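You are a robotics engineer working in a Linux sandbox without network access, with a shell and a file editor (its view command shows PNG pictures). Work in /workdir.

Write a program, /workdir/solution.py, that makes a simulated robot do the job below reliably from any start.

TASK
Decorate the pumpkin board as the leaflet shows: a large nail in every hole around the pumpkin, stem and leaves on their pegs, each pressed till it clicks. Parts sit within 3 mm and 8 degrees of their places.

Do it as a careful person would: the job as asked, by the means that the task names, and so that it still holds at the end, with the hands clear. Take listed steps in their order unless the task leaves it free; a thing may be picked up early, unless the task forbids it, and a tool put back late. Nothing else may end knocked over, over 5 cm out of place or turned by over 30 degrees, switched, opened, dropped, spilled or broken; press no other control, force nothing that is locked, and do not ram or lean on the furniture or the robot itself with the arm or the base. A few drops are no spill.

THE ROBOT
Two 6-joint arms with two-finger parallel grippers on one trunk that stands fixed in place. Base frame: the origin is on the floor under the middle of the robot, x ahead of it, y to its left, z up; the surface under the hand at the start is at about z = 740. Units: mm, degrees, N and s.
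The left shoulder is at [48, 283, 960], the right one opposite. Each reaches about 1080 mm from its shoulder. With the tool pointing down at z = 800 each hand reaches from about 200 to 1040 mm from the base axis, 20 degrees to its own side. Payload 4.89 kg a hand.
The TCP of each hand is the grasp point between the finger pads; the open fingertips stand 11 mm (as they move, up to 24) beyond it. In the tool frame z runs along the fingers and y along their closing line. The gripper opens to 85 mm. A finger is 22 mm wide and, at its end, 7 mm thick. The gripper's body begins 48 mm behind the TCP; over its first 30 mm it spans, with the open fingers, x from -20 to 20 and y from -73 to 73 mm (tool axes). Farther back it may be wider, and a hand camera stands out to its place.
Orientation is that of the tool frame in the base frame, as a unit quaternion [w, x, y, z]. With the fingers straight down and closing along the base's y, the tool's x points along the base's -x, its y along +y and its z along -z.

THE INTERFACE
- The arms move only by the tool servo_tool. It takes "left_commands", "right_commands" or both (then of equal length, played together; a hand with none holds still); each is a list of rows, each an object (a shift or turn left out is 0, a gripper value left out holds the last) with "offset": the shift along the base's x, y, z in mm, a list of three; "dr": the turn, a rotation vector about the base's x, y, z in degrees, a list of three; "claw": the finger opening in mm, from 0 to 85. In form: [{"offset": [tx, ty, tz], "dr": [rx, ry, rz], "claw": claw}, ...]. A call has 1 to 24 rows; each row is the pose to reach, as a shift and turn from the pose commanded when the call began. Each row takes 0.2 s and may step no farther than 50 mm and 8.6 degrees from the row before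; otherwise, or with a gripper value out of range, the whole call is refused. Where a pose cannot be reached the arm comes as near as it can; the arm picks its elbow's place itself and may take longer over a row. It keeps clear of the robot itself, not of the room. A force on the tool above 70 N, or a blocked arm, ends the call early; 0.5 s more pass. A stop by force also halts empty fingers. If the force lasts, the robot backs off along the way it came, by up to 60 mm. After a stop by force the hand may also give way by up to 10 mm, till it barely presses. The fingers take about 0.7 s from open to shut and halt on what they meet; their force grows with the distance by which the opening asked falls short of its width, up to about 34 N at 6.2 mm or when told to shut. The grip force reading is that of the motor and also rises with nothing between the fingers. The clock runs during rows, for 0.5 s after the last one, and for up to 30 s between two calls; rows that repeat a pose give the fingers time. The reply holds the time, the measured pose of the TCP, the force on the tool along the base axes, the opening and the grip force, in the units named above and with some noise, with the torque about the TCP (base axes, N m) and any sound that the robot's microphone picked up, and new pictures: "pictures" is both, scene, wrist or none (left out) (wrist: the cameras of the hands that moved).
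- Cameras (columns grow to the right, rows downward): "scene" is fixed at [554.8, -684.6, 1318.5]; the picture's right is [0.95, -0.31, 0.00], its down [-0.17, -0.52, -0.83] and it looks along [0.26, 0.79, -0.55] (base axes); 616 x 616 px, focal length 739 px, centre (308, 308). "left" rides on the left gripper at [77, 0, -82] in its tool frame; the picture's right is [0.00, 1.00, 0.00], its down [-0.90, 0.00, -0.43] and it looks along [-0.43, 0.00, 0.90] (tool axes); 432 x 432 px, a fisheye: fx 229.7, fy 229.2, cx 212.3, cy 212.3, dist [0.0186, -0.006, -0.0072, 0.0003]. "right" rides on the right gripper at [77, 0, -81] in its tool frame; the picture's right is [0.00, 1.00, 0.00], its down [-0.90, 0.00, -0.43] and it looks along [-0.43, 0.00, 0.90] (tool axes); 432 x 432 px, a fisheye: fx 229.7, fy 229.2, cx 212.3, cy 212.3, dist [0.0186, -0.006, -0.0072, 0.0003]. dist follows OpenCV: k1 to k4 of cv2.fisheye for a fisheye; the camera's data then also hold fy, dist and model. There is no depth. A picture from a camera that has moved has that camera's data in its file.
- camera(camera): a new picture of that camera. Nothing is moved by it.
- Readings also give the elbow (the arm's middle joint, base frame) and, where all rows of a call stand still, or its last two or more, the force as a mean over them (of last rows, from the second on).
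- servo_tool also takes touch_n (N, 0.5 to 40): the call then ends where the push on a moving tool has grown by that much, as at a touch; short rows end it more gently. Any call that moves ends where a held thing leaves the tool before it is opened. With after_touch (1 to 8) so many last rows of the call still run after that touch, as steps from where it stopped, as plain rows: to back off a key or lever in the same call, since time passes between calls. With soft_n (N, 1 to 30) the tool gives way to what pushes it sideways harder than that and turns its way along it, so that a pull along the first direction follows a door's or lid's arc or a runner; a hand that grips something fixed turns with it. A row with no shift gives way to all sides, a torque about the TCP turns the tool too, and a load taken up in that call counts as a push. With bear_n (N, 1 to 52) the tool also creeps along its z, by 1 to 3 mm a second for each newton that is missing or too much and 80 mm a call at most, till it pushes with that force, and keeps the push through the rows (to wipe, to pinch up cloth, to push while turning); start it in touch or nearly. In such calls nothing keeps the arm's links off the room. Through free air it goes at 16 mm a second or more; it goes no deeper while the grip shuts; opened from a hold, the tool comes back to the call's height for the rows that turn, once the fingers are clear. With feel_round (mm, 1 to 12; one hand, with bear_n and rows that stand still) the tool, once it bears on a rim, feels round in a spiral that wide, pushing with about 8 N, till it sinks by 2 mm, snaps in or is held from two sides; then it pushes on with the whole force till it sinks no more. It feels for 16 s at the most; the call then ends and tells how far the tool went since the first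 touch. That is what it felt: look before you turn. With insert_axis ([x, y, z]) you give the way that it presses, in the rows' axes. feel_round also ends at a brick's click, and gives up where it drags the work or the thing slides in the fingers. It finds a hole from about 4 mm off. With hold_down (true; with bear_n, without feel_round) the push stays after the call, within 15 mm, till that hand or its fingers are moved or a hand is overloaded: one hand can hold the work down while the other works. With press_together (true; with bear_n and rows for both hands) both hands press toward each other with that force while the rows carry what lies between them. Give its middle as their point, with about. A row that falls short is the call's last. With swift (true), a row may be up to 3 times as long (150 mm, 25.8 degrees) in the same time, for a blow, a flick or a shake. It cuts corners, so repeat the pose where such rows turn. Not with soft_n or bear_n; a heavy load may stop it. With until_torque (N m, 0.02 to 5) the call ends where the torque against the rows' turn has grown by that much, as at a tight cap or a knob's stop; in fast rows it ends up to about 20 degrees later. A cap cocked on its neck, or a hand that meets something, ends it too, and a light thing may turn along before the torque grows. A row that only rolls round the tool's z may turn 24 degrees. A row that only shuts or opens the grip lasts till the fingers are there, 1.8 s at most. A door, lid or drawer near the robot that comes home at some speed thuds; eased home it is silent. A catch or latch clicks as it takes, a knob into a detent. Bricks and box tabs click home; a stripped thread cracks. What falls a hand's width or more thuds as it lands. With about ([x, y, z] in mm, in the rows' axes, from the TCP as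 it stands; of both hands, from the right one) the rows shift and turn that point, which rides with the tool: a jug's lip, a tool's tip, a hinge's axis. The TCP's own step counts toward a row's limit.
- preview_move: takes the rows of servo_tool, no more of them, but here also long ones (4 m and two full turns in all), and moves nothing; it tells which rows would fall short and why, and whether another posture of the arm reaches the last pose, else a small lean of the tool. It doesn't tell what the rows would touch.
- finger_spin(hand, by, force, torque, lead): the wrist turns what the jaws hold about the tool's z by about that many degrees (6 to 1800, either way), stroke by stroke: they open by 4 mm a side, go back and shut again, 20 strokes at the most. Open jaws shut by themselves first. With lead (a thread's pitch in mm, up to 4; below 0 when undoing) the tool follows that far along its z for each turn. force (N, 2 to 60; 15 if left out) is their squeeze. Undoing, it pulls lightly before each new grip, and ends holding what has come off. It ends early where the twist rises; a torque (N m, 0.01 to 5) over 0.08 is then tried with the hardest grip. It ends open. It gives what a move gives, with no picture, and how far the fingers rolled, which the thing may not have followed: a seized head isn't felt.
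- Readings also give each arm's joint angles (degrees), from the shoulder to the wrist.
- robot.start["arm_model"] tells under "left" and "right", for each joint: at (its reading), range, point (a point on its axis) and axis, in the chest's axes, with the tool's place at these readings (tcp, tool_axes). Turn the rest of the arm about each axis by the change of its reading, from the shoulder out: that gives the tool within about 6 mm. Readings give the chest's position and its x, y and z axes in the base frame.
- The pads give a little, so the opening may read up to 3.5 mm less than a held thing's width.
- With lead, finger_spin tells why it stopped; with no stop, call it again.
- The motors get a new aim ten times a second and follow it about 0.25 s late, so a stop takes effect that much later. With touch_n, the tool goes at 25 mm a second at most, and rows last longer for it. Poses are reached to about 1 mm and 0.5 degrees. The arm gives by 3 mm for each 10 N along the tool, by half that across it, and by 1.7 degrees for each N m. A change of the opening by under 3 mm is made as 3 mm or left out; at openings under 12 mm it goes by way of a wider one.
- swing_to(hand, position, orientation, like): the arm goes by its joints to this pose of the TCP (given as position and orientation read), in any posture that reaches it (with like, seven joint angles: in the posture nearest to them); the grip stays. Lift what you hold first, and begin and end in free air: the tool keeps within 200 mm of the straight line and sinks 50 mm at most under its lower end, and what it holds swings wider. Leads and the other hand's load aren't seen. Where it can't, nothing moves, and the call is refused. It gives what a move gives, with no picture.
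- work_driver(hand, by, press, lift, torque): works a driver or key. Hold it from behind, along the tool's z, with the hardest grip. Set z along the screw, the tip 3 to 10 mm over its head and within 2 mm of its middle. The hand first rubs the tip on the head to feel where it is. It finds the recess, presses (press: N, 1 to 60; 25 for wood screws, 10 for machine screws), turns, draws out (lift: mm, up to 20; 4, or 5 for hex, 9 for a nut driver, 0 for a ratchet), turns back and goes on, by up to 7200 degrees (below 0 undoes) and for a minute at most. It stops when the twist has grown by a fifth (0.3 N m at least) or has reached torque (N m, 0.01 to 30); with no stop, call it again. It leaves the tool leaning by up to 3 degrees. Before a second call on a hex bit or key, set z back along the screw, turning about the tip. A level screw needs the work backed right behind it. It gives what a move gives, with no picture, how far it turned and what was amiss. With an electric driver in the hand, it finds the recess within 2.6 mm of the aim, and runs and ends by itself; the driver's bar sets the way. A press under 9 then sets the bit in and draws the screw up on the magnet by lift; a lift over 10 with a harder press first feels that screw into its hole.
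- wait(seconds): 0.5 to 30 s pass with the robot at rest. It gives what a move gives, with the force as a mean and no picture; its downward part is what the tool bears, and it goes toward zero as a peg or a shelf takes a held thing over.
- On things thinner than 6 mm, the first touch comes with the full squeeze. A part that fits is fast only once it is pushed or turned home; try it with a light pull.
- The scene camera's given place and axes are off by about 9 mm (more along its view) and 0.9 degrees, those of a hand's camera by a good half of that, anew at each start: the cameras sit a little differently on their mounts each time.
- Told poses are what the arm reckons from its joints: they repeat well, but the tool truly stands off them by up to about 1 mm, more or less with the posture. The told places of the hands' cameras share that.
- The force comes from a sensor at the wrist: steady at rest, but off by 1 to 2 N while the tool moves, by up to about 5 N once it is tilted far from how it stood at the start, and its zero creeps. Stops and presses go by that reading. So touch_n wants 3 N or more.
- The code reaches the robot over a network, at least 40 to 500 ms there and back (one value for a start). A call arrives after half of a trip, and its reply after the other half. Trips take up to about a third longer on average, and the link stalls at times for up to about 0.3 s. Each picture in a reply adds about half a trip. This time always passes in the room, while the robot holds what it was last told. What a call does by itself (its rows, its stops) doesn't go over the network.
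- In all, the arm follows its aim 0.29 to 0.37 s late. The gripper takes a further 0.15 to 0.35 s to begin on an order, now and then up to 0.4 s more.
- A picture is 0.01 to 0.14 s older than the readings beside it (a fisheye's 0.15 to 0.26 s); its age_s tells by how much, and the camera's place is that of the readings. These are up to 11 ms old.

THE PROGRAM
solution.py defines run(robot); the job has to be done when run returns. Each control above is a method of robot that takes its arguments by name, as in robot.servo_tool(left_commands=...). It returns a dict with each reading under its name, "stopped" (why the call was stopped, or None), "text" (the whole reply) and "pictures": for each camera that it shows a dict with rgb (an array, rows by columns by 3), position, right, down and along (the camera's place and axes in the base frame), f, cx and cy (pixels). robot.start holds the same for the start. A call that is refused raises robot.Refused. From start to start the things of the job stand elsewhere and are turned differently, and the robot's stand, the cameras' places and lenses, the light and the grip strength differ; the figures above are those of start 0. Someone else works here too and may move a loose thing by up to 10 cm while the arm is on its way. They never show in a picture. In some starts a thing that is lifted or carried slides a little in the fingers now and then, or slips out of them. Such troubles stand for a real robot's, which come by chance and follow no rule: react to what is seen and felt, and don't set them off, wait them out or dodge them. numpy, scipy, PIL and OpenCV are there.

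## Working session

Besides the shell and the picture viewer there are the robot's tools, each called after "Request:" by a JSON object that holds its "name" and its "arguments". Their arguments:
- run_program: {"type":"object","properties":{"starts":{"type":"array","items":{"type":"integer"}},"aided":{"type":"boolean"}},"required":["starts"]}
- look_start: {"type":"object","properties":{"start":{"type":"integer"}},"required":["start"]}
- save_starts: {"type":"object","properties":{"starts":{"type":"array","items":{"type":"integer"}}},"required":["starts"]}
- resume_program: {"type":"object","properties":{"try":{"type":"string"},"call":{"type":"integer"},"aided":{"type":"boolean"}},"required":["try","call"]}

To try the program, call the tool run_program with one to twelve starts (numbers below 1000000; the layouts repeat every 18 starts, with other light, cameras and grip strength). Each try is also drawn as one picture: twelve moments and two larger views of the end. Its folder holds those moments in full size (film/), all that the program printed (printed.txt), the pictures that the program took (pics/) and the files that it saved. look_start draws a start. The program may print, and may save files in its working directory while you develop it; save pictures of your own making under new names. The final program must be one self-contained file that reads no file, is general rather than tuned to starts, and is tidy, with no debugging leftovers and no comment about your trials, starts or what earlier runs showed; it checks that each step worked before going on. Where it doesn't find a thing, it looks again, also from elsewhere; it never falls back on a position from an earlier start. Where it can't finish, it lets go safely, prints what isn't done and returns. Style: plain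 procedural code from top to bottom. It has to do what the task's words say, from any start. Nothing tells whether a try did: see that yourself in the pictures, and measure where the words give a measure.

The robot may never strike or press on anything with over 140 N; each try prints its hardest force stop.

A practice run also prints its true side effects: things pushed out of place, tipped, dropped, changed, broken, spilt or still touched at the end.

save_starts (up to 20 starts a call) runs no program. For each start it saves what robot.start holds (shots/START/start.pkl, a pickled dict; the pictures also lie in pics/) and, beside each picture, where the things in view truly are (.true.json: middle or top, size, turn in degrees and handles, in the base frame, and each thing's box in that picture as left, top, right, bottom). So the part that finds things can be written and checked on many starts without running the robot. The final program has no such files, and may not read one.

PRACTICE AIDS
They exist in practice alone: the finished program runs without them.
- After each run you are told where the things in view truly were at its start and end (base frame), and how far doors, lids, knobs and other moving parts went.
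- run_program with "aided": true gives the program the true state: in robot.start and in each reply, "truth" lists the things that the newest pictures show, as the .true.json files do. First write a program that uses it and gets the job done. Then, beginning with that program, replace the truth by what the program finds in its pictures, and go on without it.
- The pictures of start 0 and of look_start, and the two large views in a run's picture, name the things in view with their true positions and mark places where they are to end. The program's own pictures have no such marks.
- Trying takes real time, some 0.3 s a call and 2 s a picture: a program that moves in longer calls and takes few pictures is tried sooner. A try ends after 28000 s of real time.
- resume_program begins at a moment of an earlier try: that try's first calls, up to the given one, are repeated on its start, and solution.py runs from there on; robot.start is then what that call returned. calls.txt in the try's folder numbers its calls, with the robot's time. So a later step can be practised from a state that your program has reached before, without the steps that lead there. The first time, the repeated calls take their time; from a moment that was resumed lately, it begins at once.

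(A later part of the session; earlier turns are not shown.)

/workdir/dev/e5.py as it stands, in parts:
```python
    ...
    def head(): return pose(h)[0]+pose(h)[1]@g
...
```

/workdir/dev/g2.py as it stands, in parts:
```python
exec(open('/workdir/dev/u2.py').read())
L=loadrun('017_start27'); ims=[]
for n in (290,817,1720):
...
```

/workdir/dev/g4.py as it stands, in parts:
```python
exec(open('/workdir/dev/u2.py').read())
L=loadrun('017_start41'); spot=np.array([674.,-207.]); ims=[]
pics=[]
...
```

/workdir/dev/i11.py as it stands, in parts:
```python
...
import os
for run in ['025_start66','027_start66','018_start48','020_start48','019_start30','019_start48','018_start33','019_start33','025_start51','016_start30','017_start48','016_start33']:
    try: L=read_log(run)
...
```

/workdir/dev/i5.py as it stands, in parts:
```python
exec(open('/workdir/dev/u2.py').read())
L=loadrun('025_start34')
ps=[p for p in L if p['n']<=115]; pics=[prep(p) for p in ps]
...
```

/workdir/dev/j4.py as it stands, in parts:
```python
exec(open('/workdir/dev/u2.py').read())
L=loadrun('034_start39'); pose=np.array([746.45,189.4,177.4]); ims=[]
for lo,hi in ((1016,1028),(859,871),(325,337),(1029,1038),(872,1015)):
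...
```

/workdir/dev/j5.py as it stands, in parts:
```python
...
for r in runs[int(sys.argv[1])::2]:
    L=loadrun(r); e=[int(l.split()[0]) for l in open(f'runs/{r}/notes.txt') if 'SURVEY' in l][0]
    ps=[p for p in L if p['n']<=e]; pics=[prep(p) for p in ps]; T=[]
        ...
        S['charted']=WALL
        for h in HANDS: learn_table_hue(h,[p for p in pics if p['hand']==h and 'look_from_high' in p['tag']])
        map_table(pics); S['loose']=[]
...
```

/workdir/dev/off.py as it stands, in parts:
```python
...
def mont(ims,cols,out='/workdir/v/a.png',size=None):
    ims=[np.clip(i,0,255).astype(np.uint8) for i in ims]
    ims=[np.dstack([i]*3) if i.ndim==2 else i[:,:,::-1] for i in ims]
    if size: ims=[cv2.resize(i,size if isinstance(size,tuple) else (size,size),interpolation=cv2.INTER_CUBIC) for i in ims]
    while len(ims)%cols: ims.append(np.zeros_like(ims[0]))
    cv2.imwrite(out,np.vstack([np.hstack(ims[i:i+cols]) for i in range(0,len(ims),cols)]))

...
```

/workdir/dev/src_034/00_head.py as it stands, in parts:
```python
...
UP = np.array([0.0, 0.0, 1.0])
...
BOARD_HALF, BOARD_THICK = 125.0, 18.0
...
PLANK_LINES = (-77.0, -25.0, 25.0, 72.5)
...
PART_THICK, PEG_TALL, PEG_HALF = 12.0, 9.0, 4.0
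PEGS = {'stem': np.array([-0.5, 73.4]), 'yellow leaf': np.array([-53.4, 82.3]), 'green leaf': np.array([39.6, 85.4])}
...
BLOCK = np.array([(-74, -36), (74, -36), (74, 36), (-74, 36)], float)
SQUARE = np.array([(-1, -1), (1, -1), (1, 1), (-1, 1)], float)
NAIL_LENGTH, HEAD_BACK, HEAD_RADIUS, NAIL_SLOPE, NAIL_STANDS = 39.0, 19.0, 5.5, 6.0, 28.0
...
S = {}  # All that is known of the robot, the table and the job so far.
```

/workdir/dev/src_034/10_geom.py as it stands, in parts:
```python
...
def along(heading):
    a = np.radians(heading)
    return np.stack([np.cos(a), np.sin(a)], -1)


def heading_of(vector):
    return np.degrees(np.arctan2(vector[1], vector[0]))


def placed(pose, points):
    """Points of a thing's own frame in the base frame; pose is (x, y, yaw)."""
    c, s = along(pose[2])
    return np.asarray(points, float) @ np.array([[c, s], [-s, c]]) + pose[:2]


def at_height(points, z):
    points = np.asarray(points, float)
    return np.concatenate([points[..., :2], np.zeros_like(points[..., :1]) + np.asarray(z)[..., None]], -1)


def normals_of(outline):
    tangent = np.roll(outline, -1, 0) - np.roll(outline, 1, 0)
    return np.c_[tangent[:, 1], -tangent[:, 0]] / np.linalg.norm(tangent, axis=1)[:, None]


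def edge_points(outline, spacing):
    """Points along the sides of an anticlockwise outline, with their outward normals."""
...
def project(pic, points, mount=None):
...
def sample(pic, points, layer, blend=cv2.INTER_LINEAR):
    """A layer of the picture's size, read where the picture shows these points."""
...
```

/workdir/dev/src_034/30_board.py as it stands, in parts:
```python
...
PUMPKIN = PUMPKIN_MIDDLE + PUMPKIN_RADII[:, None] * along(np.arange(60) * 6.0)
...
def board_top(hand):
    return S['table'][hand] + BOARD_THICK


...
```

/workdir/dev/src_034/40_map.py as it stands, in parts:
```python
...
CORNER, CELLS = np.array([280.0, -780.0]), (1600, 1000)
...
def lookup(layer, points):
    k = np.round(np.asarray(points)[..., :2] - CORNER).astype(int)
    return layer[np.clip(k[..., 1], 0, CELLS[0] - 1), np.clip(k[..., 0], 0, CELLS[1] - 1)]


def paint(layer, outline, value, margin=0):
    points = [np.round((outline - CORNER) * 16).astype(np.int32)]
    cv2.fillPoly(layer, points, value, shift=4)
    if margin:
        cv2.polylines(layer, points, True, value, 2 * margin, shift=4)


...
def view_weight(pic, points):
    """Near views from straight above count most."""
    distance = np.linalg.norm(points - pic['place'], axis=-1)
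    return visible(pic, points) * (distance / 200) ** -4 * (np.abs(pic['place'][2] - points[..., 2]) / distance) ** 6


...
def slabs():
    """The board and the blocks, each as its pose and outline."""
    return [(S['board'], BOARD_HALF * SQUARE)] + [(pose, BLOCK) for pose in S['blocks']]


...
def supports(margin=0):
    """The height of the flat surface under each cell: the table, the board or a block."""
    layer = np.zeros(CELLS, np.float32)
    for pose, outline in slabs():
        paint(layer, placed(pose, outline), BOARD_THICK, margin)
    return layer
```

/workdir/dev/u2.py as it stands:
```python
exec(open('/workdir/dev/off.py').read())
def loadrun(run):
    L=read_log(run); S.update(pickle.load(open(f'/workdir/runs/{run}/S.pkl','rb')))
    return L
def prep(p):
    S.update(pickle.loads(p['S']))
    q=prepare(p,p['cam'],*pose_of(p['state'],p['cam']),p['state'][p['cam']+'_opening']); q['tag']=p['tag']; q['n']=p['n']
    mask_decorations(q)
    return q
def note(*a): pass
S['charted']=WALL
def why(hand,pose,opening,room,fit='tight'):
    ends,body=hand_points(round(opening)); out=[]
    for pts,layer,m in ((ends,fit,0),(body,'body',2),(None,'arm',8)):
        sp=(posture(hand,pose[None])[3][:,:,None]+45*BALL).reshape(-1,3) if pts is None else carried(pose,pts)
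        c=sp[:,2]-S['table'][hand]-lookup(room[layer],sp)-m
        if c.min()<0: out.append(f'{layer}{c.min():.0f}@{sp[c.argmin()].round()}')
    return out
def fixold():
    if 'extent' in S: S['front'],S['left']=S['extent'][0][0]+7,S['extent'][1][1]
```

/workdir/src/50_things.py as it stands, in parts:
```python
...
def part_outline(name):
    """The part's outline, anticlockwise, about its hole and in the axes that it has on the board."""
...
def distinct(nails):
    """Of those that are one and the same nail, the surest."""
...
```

View /workdir/v/a.png

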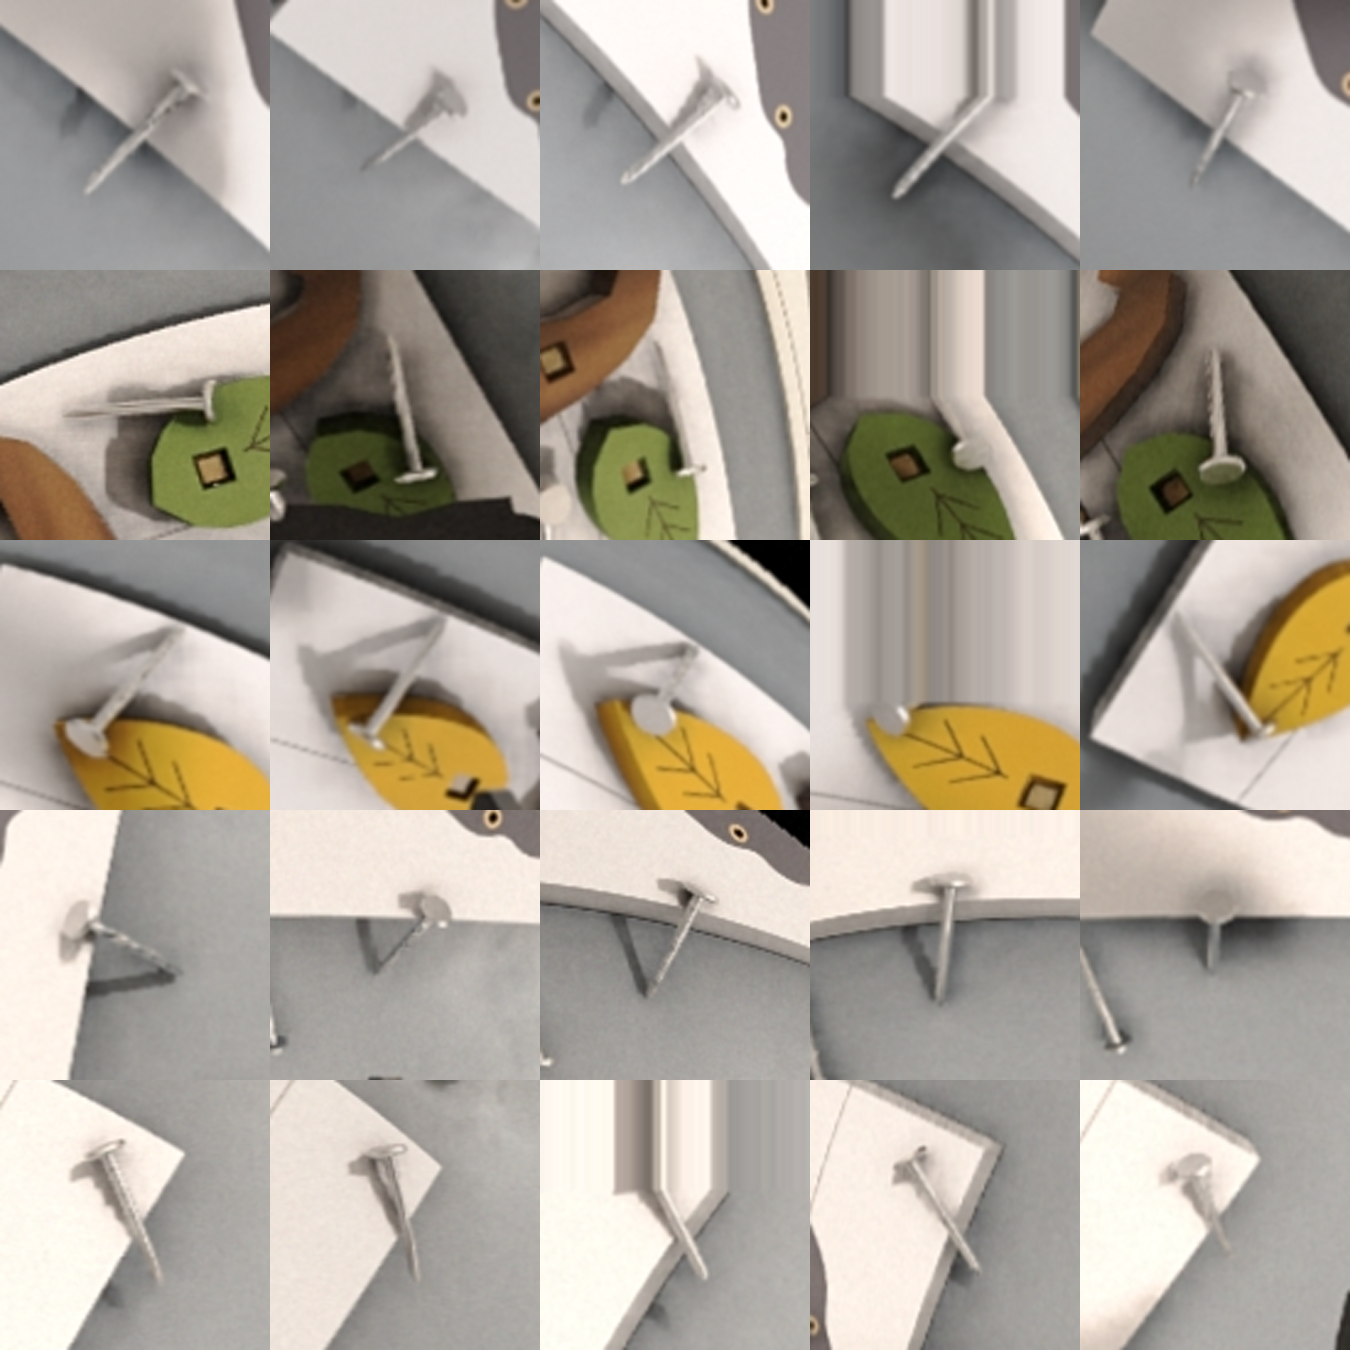

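```bash
cd /workdir; cat > dev/prop.py <<'E'
def set_parts(margin=0):
    """The outlines of the parts on the board, drawn in by the margin."""
    return [placed(S['board'], peg + part_outline(name) - margin * normals_of(part_outline(name)))
            for name, peg in PEGS.items() if name in S['set']]


def axis_points(nails, lengths):
    """Points at these lengths from the heads of nails given as rows of (x, y, height, heading, rise)."""
    flat, up = along(nails[:, 4]).T
    return nails[:, None, :3] + np.c_[flat[:, None] * along(nails[:, 3]), up][:, None] * np.asarray(lengths)[:, None]


def edge_layer(pic):
    """The picture's edges as cosine and sine of twice their heading, how colourless it is, and where no known edge lies."""
    down, right = np.gradient(cv2.GaussianBlur(np.log(pic['grey'] + 25), (0, 0), 0.7))
    xx, xy, yy = (cv2.GaussianBlur(a, (0, 0), 1.4) for a in (right * right, right * down, down * down))
    known = [(placed(pose, outline), height) for pose, outline in slabs() for height in (0, BOARD_THICK)]
    known += [(placed(S['board'], outline), BOARD_THICK) for outline in [PUMPKIN] + [SQUARE * [BOARD_HALF, 0.1] + [0, y] for y in PLANK_LINES]]
    plain = pic['clear'].copy()
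    for outline, height in known:
        line = project(pic, at_height(edge_points(outline, 6)[0], S['table'][pic['hand']] + height))
        cv2.polylines(plain, [np.round(line).astype(np.int32)], True, 0, THICK)
    colour = np.abs(pic['hue'][..., :2] - S['table hue'][pic['hand']]).sum(-1)
    energy = xx + yy + EPS ** 2
    return np.dstack([(yy - xx) / energy, -2 * xy / energy, np.clip(1.5 - colour / 0.25, 0, 1), plain]).astype(np.float32)

EPS=0.015; THICK=6
def shank_scores(views, nails, parts):
    """How well the views show a shank along each axis, and nothing beyond its ends."""
    points = axis_points(nails, np.r_[np.linspace(3, 36, 10), -9, 48])
    on_part = lookup(parts, points) > 0
    total, seen = 0, 0
    for pic, layer in views:
        spots = points + S['table'][pic['hand']] * UP
        ends = project(pic, spots[:, -2:])
        doubled = along(2 * heading_of((ends[:, 1] - ends[:, 0]).T))
        found = sample(pic, spots, layer)
        plain = (found[..., 3] > 0.9) & ~on_part
        total += plain * (found[..., :2] * doubled[:, None]).sum(-1) + on_part * found[..., 2]
        seen += plain | on_part
    upper, lower, before, beyond = (total[:, k].mean(1) / np.maximum(seen[:, k].mean(1), 0.4 * len(views))
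                                    for k in (np.s_[:5], np.s_[5:10], [10], [11]))
    return np.minimum(upper, lower) / 2 + (upper + lower) / 4 - 0.4 * np.maximum(np.maximum(before, beyond), 0)


def find_propped_nails(pics, middles):
    """Nails within 45 mm of the middles that lie across a step or on a part."""
    ground, parts, rng, found = supports(), np.zeros(CELLS, np.uint8), np.random.default_rng(0), []
    for outline, inner in zip(set_parts(), set_parts(3)):
        paint(ground, outline, BOARD_THICK + PART_THICK)
        paint(parts, inner, 1)
    lengths = np.arange(0, 40, 3.0)
    for middle in middles:
        nails = rng.uniform([-45, -45, 0, 0, 0], [45, 45, 0, 360, 0], (120000, 5)) + np.r_[middle, 0, 0, 0]
        under = lookup(ground, axis_points(nails, lengths * 0.85))
        nails[:, 2] = under[:, 0] + 4.5
        nails[:, 4] = np.degrees(np.arctan2(under[:, 1:] + 1.3 - nails[:, 2:3], lengths[1:] * 0.85)).max(1)
        nails = nails[((np.ptp(under, axis=1) > 0) | (under[:, 0] > BOARD_THICK)) & (nails[:, 4] < 60)]
        near = sorted(pics, key=lambda pic: -view_weight(pic, at_height(middle, board_top(pic['hand']))))[:6]
        if len(nails) < 100 or len(near) < 3:
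            continue
        views = [(pic, edge_layer(pic)) for pic in near]
        nails = nails[np.argsort(-shank_scores(views, nails, parts))[:20]]
        for spread in (1.0, 1.0, 0.6, 0.6, 0.3):
            tries = nails[:, None] + spread * rng.normal(0, [1.5, 1.5, 1.5, 3, 3], (len(nails), 120, 5))
            scores = shank_scores(views, tries.reshape(-1, 5), parts).reshape(len(nails), -1)
            nails = tries[np.arange(len(nails)), scores.argmax(1)]
        for nail, centre, score in zip(nails, axis_points(nails, [HEAD_BACK])[:, 0], scores.max(1)):
            found.append(dict(name='nail', pose=np.r_[centre[:2], nail[3]], foot=centre[2] - 3.5, rise=nail[4], stance='propped', score=score, lead=1.0))
    return distinct(found)
E
cat > dev/h8.py <<'E'
exec(open('/workdir/dev/u2.py').read()); exec(open('/workdir/dev/prop.py').read())
L=loadrun('024_start35'); ims=[]
for n,spot in ((1150,(684,98,759)),(1230,(915,-3,767)),(1397,(917,109,767)),(1542,(674,97,752)),(1650,(687,-79,760))):
    pics=[prep(p) for p in [p for p in L if p['n']>n][:5]]; t=time.time()
    r=find_propped_nails(pics,[np.array(spot[:2])+np.array([12.,-9])])
    print(n,f'{time.time()-t:.1f}s',[((np.r_[a['pose'][:2],a['foot']+743.5]-spot).round(1).tolist(),round(a['pose'][2]),round(a['rise']),round(float(a['score']),2)) for a in r[:3]])
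    for p in pics:
        u,v=project(p,np.array(spot,float)); im=cv2.resize(cv2.getRectSubPix(p['rgb'],(111,111),(float(u),float(v))),(333,333),interpolation=cv2.INTER_CUBIC)
        for a,col in zip(r[:2],((255,0,0),(0,0,255))):
            ax=axis_points(np.r_[a['pose'][:2],a['foot']+743.5,a['pose'][2],a['rise']][None],np.linspace(-19,20,8))[0]
            for k,w in enumerate((project(p,ax)-(u,v))*3+166): cv2.circle(im,(int(w[0]),int(w[1])),4 if k==0 else 2,col,-1)
        ims.append(im)
mont(ims,5,size=250)
E
python3 dev/h8.py
```

```text
1150 0.4s [([-1.5, -0.5, 0.3], 3, 30, 0.83)]
1230 0.6s [([-0.5, -1.3, -1.7], 68, -34, 0.87), ([24.5, -16.5, -14.5], 104, 22, 0.7)]
1397 0.5s [([7.5, 5.5, -9.9], 310, -11, 0.84), ([-15.3, 4.3, 9.6], 149, 68, 0.78)]
1542 0.3s [([0.5, 12.3, -1.8], 206, -42, 0.76), ([0.1, 0.4, -0.4], 167, -41, 0.73)]
1650 0.4s [([-0.1, 0.9, -1.6], 144, -20, 0.81)]
```

View /workdir/v/a.png

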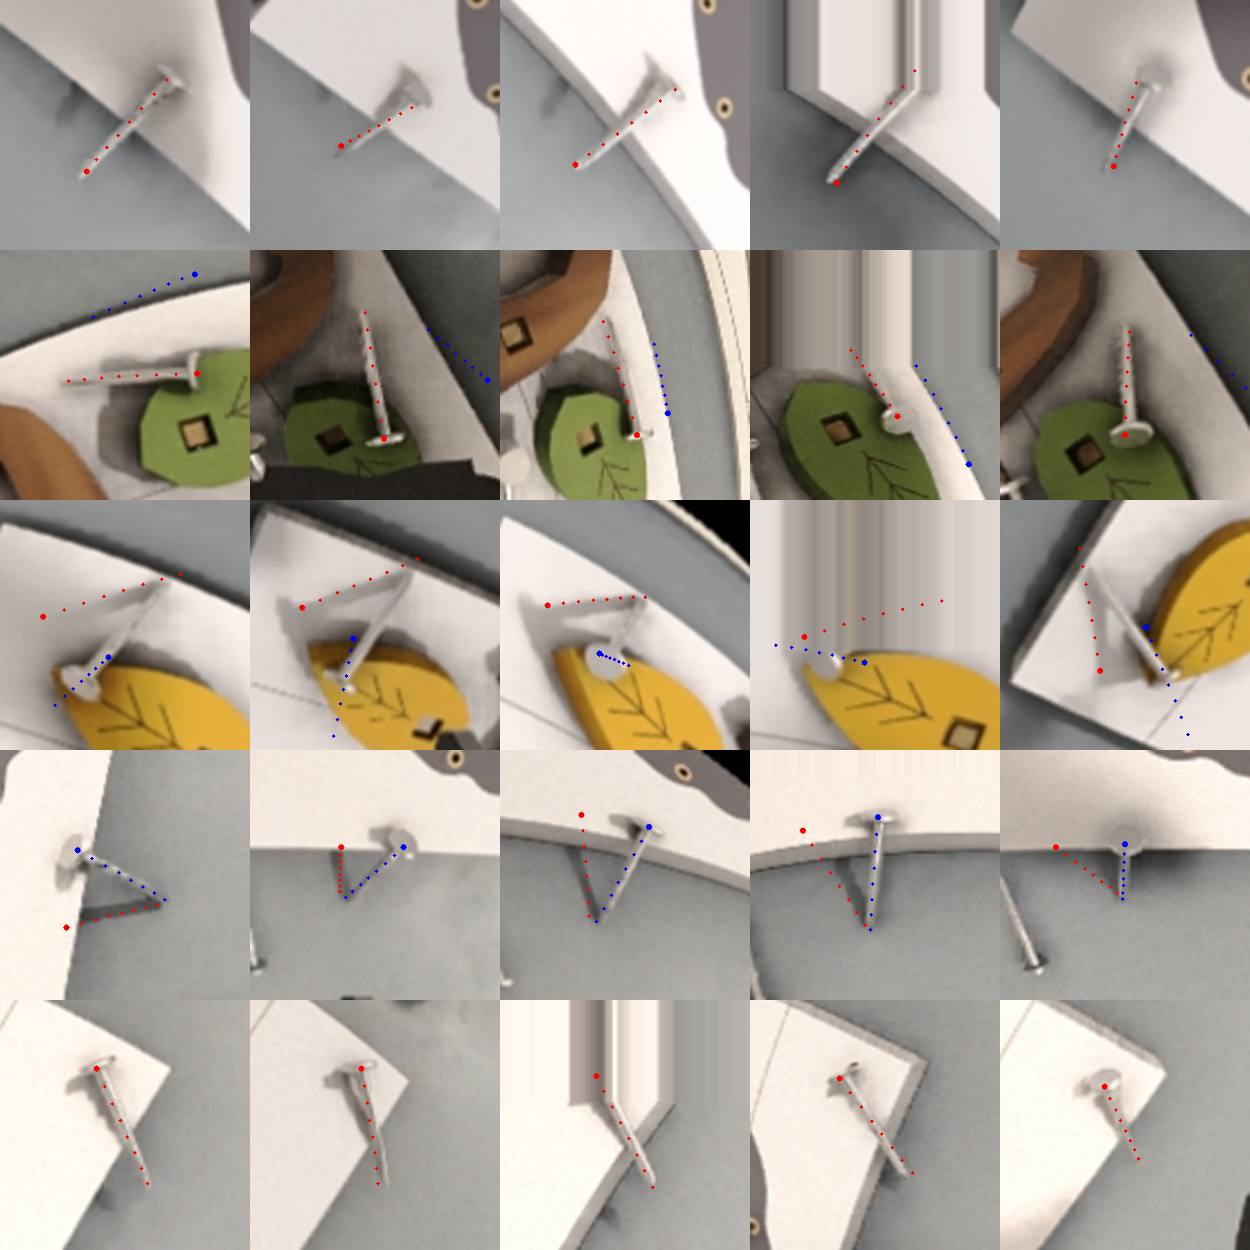

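```bash
cd /workdir; cat > dev/prop.py <<'E'
def axis_points(nails, lengths):
    """Points at these lengths along nails given as rows of (x, y, height, heading, rise)."""
    flat, up = along(nails[:, 4]).T
    return nails[:, None, :3] + np.c_[flat[:, None] * along(nails[:, 3]), up][:, None] * np.asarray(lengths)[:, None]


def resting(nails, ground):
    """The height and rise at which each nail would rest, with its first end on the ground."""
    reaches = np.arange(0, 34, 2.0)
    under = lookup(ground, nails[:, None, :2] + reaches[:, None] * along(nails[:, 3])[:, None])
    return np.c_[under[:, 0] + 4, np.degrees(np.arctan2(under[:, 1:] - under[:, :1] - 2.5, reaches[1:])).max(1)]


def shank_layers(pic):
    """The picture's brightness, how colourless it is, its edges as cosine and sine of twice their heading, and where it is clear."""
    light = cv2.GaussianBlur(np.log(pic['grey'] + 25), (0, 0), 0.7)
    down, right = np.gradient(light)
    xx, xy, yy = (cv2.GaussianBlur(a, (0, 0), 1.4) for a in (right * right, right * down, down * down))
    colour = np.abs(pic['hue'][..., :2] - S['table hue'][pic['hand']]).sum(-1)
    edges = np.dstack([yy - xx, -2 * xy]) / (xx + yy + 0.015 ** 2)[..., None]
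    return light, np.dstack([np.clip(1.5 - colour / 0.25, 0, 1), edges, pic['clear']]).astype(np.float32)


def shank_scores(views, nails, ground, coloured):
    """How well the views show a shank along each axis: light over the table, grey over colours, by its edges over white."""
    points = axis_points(nails, np.r_[np.linspace(2, 37, 11), -8, 47])
    on_colour = lookup(coloured, points) > 0
    on_white = (lookup(ground, points) > 0) & ~on_colour
    total, seen = 0, 0
    for pic, light, layers in views:
        spots = points + S['table'][pic['hand']] * UP
        across = np.cross(spots[:, -1] - spots[:, -2], spots[:, 5] - pic['place'])[:, None]
        across *= 3.2 / np.linalg.norm(across, axis=-1, keepdims=True)
        left, middle, right = (sample(pic, spots + side * across, light) for side in (-1, 0, 1))
        doubled = along(2 * heading_of(np.diff(project(pic, spots[:, -2:]), axis=1)[:, 0].T))
        found = sample(pic, spots, layers)
        ridge, groove = middle - np.maximum(left, right), np.minimum(left, right) - middle
        lengthwise = (found[..., 1:3] * doubled[:, None]).sum(-1) * np.clip(1.5 - np.abs(left - right) / 0.3, 0, 1) * (groove < 0.2)
        clear = (found[..., 3] > 0.9) | on_colour
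        total += clear * np.select([on_colour, on_white], [found[..., 0] * (middle > 4.3), lengthwise], np.clip(ridge / 0.1, 0, 1))
        seen += clear
    shown = total / np.maximum(seen, 0.6 * len(views))
    halves = np.array([shown[:, :6].mean(1), shown[:, 5:11].mean(1)])
    plain = (shown * ~on_white)[:, :11].sum(1) / np.maximum((~on_white)[:, :11].sum(1), 2)
    return (halves.min(0) + halves.mean(0) + plain) / 3 - 0.3 * np.maximum(shown[:, 11:].max(1), 0)


def find_propped_nails(pics, middles):
    """Nails within 45 mm of the middles that lie across a step or on a part; either end may be the head."""
    ground, coloured, rng, found = supports(), np.zeros(CELLS, np.uint8), np.random.default_rng(0), []
    for pose in S['blocks']:
        paint(coloured, placed(pose, BLOCK), 1)
    for name in set(PEGS) & set(S['set']):
        outline = placed(S['board'], PEGS[name] + part_outline(name))
        paint(ground, outline, BOARD_THICK + PART_THICK)
        paint(coloured, outline, 1)
    coloured = cv2.erode(coloured, np.ones((5, 5)))
    for middle in middles:
        nails = rng.uniform([-45, -45, 0, 0, 0], [45, 45, 0, 360, 0], (150000, 5)) + np.r_[middle, 0, 0, 0]
        nails[:, 2::2] = resting(nails, ground)
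        nails = nails[((np.abs(nails[:, 4] + 4) > 3) | (nails[:, 2] > BOARD_THICK + 5)) & (nails[:, 4] < 55)]
        near = sorted(pics, key=lambda pic: -view_weight(pic, at_height(middle, board_top(pic['hand']))))[:6]
        if len(nails) < 100 or len(near) < 3:
            continue
        views = [(pic, *shank_layers(pic)) for pic in near]
        nails = nails[np.argsort(-shank_scores(views, nails, ground, coloured))[:20]]
        rests = nails[:, None, 2::2]
        for spread in (1.0, 1.0, 0.6, 0.6, 0.3):
            tries = nails[:, None] + spread * rng.normal(0, [1.5, 1.5, 1.5, 3, 3], (len(nails), 120, 5))
            tries[..., 2::2] = np.clip(tries[..., 2::2], rests - (2.5, 7), rests + (2.5, 7))
            scores = shank_scores(views, tries.reshape(-1, 5), ground, coloured).reshape(len(nails), -1)
            nails = tries[np.arange(len(nails)), scores.argmax(1)]
        for nail, centre, score in zip(nails, axis_points(nails, [HEAD_BACK])[:, 0], scores.max(1)):
            found.append(dict(name='nail', pose=np.r_[centre[:2], nail[3]], foot=centre[2] - 3.5, rise=nail[4], stance='propped', score=score, lead=1.0))
    return distinct(found)
E
python3 dev/h8.py; cat /tmp/j5_b.txt
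```

```text
1150 0.6s [([-3.0, -1.0, 0.5], 179, -15, 0.72)]
1230 1.3s [([-6.1, -13.7, 11.5], 116, 57, 0.55), ([0.8, -0.6, 2.2], 242, 21, 0.54)]
1397 1.1s [([-0.5, -1.6, 0.4], 156, 25, 0.56)]
1542 0.5s [([0.9, -0.7, 2.5], 347, 34, 0.58)]
1650 0.7s [([0.3, 1.1, -1.3], 148, -4, 0.59)]
016_start19 16 [0.77, 0.86, 0.88] [(0.31, [977.0, 111.0])]
016_start22 16 [0.66, 0.79, 0.82] [(0.34, [710.0, -102.0]), (0.32, [841.0, -311.0]), (0.31, [865.0, -52.0])]
016_start30 15 [0.47, 0.59, 0.7] [(0.43, [945.0, 84.0])]
```

View /workdir/v/a.png

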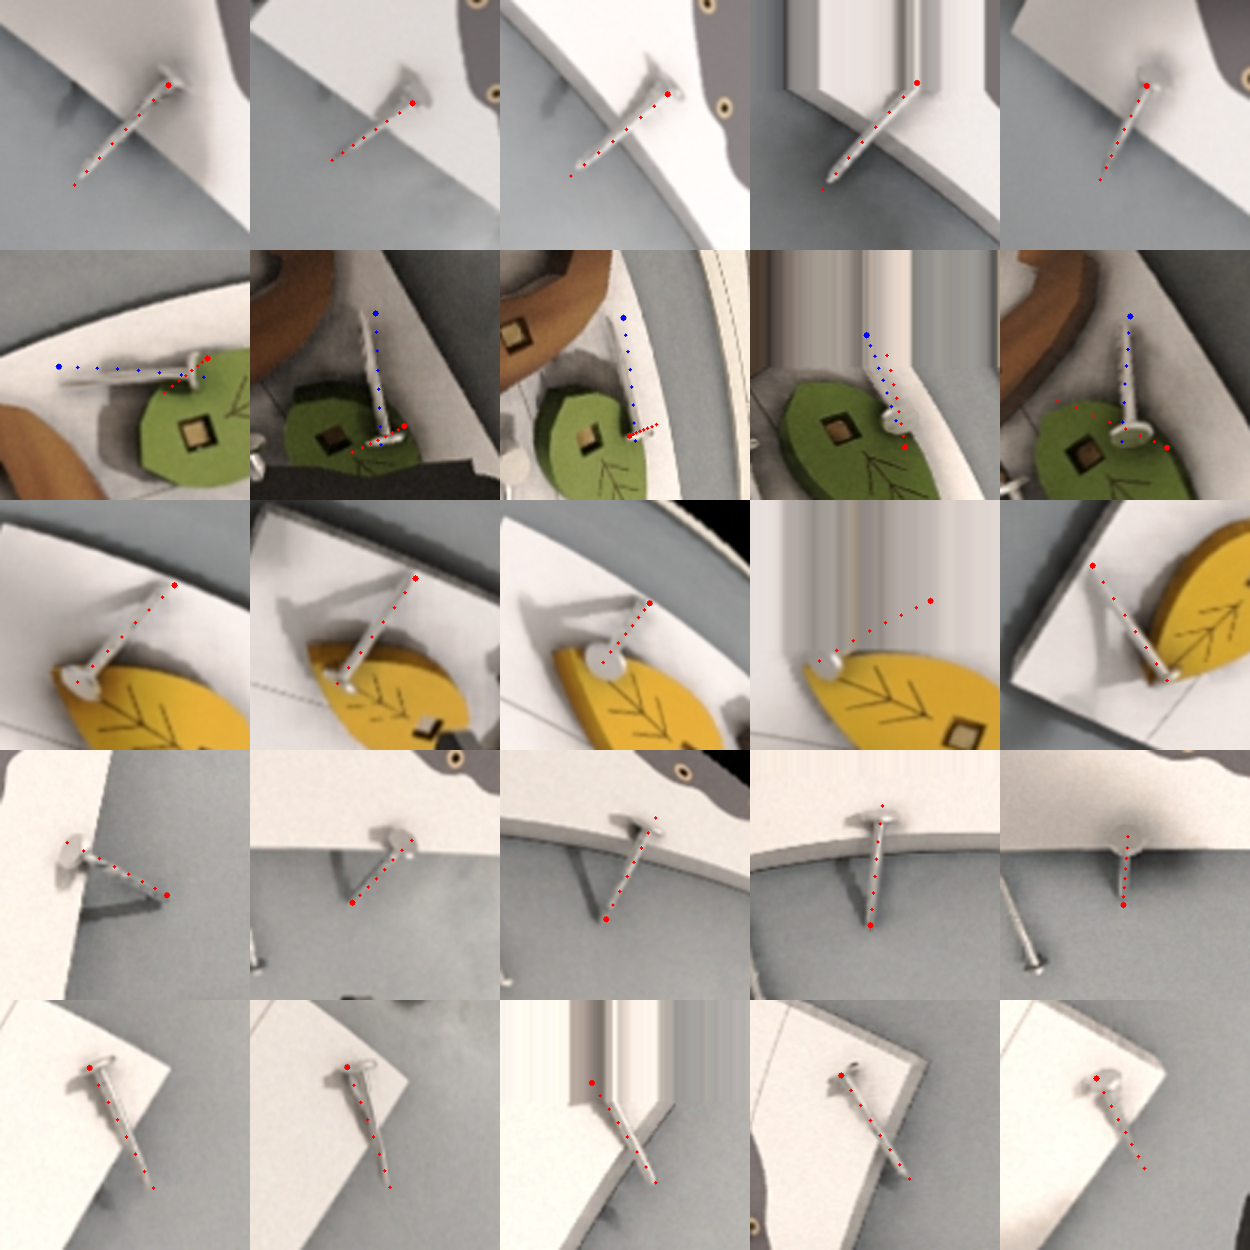

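```bash
cd /workdir; sed -i 's/(nails\[:, 4\] < 55)/(nails[:, 4] < 45)/' dev/prop.py; cat > dev/j7.py <<'E'
exec(open('/workdir/dev/u2.py').read()); exec(open('/workdir/dev/prop.py').read())
ims=[]
for r in ('034_start39','025_start34','017_start41','017_start48','016_start30','017_start27','025_start66'):
    L=loadrun(r); ends=[int(l.split()[0]) for l in open(f'runs/{r}/notes.txt') if 'SURVEY' in l]; e=ends[1]
    start=max(p['n'] for p in L if p['n']<=e and 'look_from_high' in p['tag'])-45
    ps=[p for p in L if start<=p['n']<=e]; pics=[prep(p) for p in ps]; t=time.time()
    middles=[m for pose,outline in slabs() for m in placed(pose,edge_points(outline,70)[0])]+[placed(S['board'],p) for p in PEGS.values()]
    f=find_propped_nails(pics,middles)
    print(r,f'{time.time()-t:.0f}s',[(a['pose'].round().tolist(),round(a['foot']),round(a['rise']),round(float(a['score']),2)) for a in f[:4]],flush=True)
    for a in f[:3]:
        spot=np.r_[a['pose'][:2],a['foot']+743.5]
        for p in sorted(pics,key=lambda p:-view_weight(p,spot[None])[0])[:2]:
            u,v=project(p,spot); im=cv2.resize(cv2.getRectSubPix(p['rgb'],(111,111),(float(u),float(v))),(222,222),interpolation=cv2.INTER_CUBIC)
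            ax=axis_points(np.r_[spot,a['pose'][2],a['rise']][None],np.linspace(-19,20,6))[0]
            for k,w in enumerate((project(p,ax)-(u,v))*2+111): cv2.circle(im,(int(w[0]),int(w[1])),2,(255,0,0),-1)
            cv2.putText(im,f"{a['score']:.2f}",(3,18),0,0.6,(0,0,255),2); ims.append(im)
mont(ims,6,size=200)
E
python3 dev/j7.py
```

```text
034_start39 27s [([752.0, 188.0, 356.0], 8, -33, 0.67), ([833.0, 249.0, 274.0], 17, -10, 0.63), ([814.0, -215.0, 183.0], 17, -7, 0.61), ([833.0, 213.0, 86.0], 17, -10, 0.57)]
025_start34 26s [([817.0, -115.0, 184.0], 17, -12, 0.57), ([714.0, -115.0, 356.0], 17, -10, 0.56), ([688.0, -63.0, 267.0], 19, -6, 0.53), ([699.0, 295.0, 175.0], 16, 47, 0.53)]
017_start41 25s [([703.0, -209.0, 273.0], 16, 43, 0.58), ([835.0, -232.0, 2.0], 15, 42, 0.57), ([770.0, -243.0, 145.0], 9, 33, 0.57), ([705.0, -174.0, 264.0], 17, -11, 0.57)]
017_start48 20s [([816.0, -215.0, 183.0], 17, -12, 0.59), ([954.0, 104.0, 18.0], 8, -27, 0.55), ([851.0, -138.0, 208.0], 4, 19, 0.53), ([714.0, -215.0, 357.0], 18, -9, 0.5)]
016_start30 23s [([712.0, 263.0, 4.0], 16, -3, 0.78), ([706.0, -216.0, 356.0], 16, -11, 0.65), ([688.0, -172.0, 269.0], 21, 0, 0.64), ([907.0, 79.0, 229.0], 35, 50, 0.62)]
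017_start27 26s [([817.0, -214.0, 5.0], 14, 38, 0.6), ([686.0, -197.0, 275.0], 16, 47, 0.58), ([911.0, -47.0, 225.0], 35, 48, 0.55), ([918.0, 37.0, 245.0], 36, 50, 0.54)]
025_start66 27s [([816.0, 315.0, 350.0], 4, 19, 0.68), ([687.0, -165.0, 266.0], 17, -13, 0.66), ([705.0, -215.0, 355.0], 17, -12, 0.62), ([688.0, -202.0, 280.0], 18, 51, 0.6)]
```

View /workdir/v/a.png

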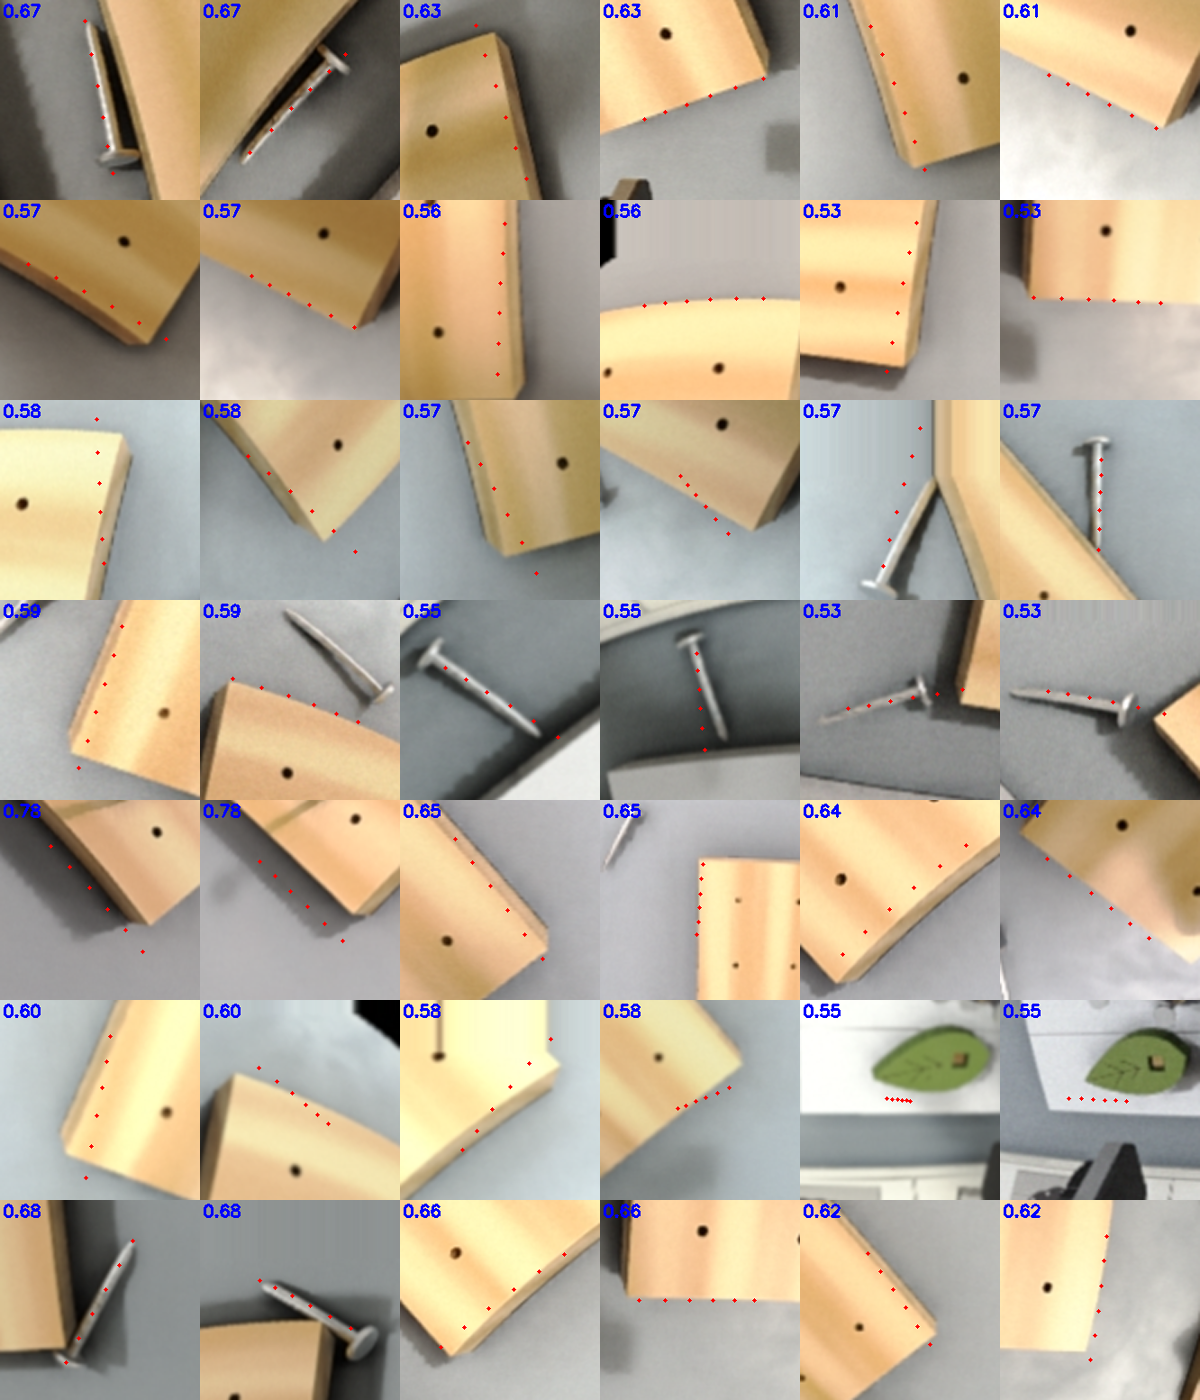

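```bash
cd /workdir; python3 - <<'E'
s=open('dev/prop.py').read()
a=s.index('def shank_layers'); b=s.index('def find_propped')
s=s[:a]+'''def shank_layers(pic):
    """The picture's brightness and greyness; its edges as cosine and sine of twice their heading, and where it is clear."""
    light = cv2.GaussianBlur(np.log(pic['grey'] + 25), (0, 0), 0.7)
    colour = np.abs(pic['hue'][..., :2] - S['table hue'][pic['hand']]).sum(-1)
    down, right = np.gradient(light)
    xx, xy, yy = (cv2.GaussianBlur(a, (0, 0), 1.4) for a in (right * right, right * down, down * down))
    edges = np.dstack([yy - xx, -2 * xy]) / (xx + yy + 0.015 ** 2)[..., None]
    return [np.dstack(layers).astype(np.float32) for layers in ([light, np.clip(1.5 - colour / 0.25, 0, 1)], [edges, pic['clear']])]


def shank_scores(views, nails, kinds):
    """How well the views show a shank along each axis: light over the table, grey over colours, by its edges over white."""
    points = axis_points(nails, np.r_[np.linspace(2, 37, 11), -8, 47])
    kind = lookup(kinds, points)
    on_white, on_block, on_part = kind == 1, kind == 2, kind == 3
    total, seen = 0, 0
    for pic, tones, edges in views:
        spots = points + S['table'][pic['hand']] * UP
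        across = np.cross(spots[:, -1] - spots[:, -2], spots[:, 5] - pic['place'])[:, None]
        across *= 3.2 / np.linalg.norm(across, axis=-1, keepdims=True)
        left, middle, right = (np.moveaxis(sample(pic, spots + side * across, tones), -1, 0) for side in (-1, 0, 1))
        lighter, greyer = middle - np.maximum(left, right)
        found = sample(pic, spots, edges)
        doubled = along(2 * heading_of(np.diff(project(pic, spots[:, -2:]), axis=1)[:, 0].T))
        even = np.clip(1.5 - np.abs(left - right)[0] / 0.3, 0, 1) * ((np.minimum(left, right) - middle)[0] < 0.2)
        signs = [even * (found[..., :2] * doubled[:, None]).sum(-1), greyer / 0.6, middle[1] * (middle[0] > 4.3) * (points[..., 2] < 42)]
        clear = (found[..., 2] > 0.9) | on_part
        total += clear * np.clip(np.select([on_white, on_block, on_part], signs, middle[1] * lighter / 0.1), -0.1, 1)
        seen += clear
    shown = total / np.maximum(seen, 0.6 * len(views))
    halves = np.array([shown[:, :6].mean(1), shown[:, 5:11].mean(1)])
    plain = (shown * ~on_white)[:, :11].sum(1) / np.maximum((~on_white)[:, :11].sum(1), 2)
    return (halves.min(0) + halves.mean(0) + plain) / 3 - 0.3 * np.maximum(shown[:, 11:].max(1), 0)


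'''+s[b:]
s=s.replace('''    ground, coloured, rng, found = supports(), np.zeros(CELLS, np.uint8), np.random.default_rng(0), []
    for pose in S['blocks']:
        paint(coloured, placed(pose, BLOCK), 1)
''','''    ground, kinds, rng, found = supports(), np.zeros(CELLS, np.uint8), np.random.default_rng(0), []
    for pose, outline in slabs():
        paint(kinds, placed(pose, outline), 2 if outline is BLOCK else 1)
''').replace('''        paint(coloured, outline, 1)
    coloured = cv2.erode(coloured, np.ones((5, 5)))
''','''        paint(kinds, outline - 2 * normals_of(outline), 3)
''').replace('ground, coloured)','kinds)').replace('len(near) < 3','len(near) < 2')
open('dev/prop.py','w').write(s)
E
python3 dev/h8.py; python3 dev/j7.py
```

```text
1150 0.6s [([-3.0, -1.2, 0.3], 178, -16, 0.72)]
1230 1.4s [([1.1, -0.8, 4.1], 244, 24, 0.6)]
1397 1.2s [([-1.2, -1.3, 0.9], 336, -21, 0.55)]
1542 0.5s [([1.5, -0.7, 2.4], 346, 36, 0.59)]
1650 0.7s [([0.5, 1.0, -1.1], 147, -2, 0.59)]
034_start39 37s [([748.0, 188.0, 359.0], 6, -36, 0.76), ([636.0, -47.0, 14.0], 32, -2, 0.53), ([673.0, -32.0, 82.0], 33, 43, 0.4), ([791.0, -48.0, 22.0], 24, -27, 0.4)]
025_start34 36s [([887.0, 65.0, 122.0], 34, 2, 0.48), ([881.0, 88.0, 254.0], 33, 41, 0.48), ([883.0, 208.0, 256.0], 30, 27, 0.43), ([892.0, 219.0, 246.0], 28, 28, 0.36)]
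017_start41 25s [([769.0, -243.0, 145.0], 9, 31, 0.53), ([715.0, 173.0, 39.0], 4, 20, 0.45), ([840.0, -112.0, 276.0], 15, -12, 0.34), ([874.0, -123.0, 357.0], 14, -9, 0.32)]
017_start48 24s [([850.0, -138.0, 212.0], 4, 19, 0.53), ([957.0, 105.0, 18.0], 8, -26, 0.52), ([664.0, -80.0, 164.0], 9, -27, 0.36), ([931.0, 56.0, 289.0], 16, -14, 0.29)]
016_start30 32s [([958.0, 105.0, 13.0], 7, -28, 0.61), ([924.0, 29.0, 295.0], 32, -3, 0.53), ([851.0, -140.0, 36.0], 6, -33, 0.47), ([889.0, 10.0, 168.0], 28, 25, 0.46)]
017_start27 28s [([925.0, 18.0, 125.0], 29, 24, 0.61), ([924.0, 28.0, 124.0], 29, 25, 0.57), ([905.0, -34.0, 264.0], 34, 2, 0.53), ([914.0, -45.0, 227.0], 29, 26, 0.49)]
025_start66 28s [([816.0, 315.0, 352.0], 4, 19, 0.64), ([885.0, -47.0, 96.0], 29, 27, 0.52), ([900.0, 123.0, 235.0], 29, 33, 0.48), ([888.0, 125.0, 103.0], 26, -21, 0.48)]
```

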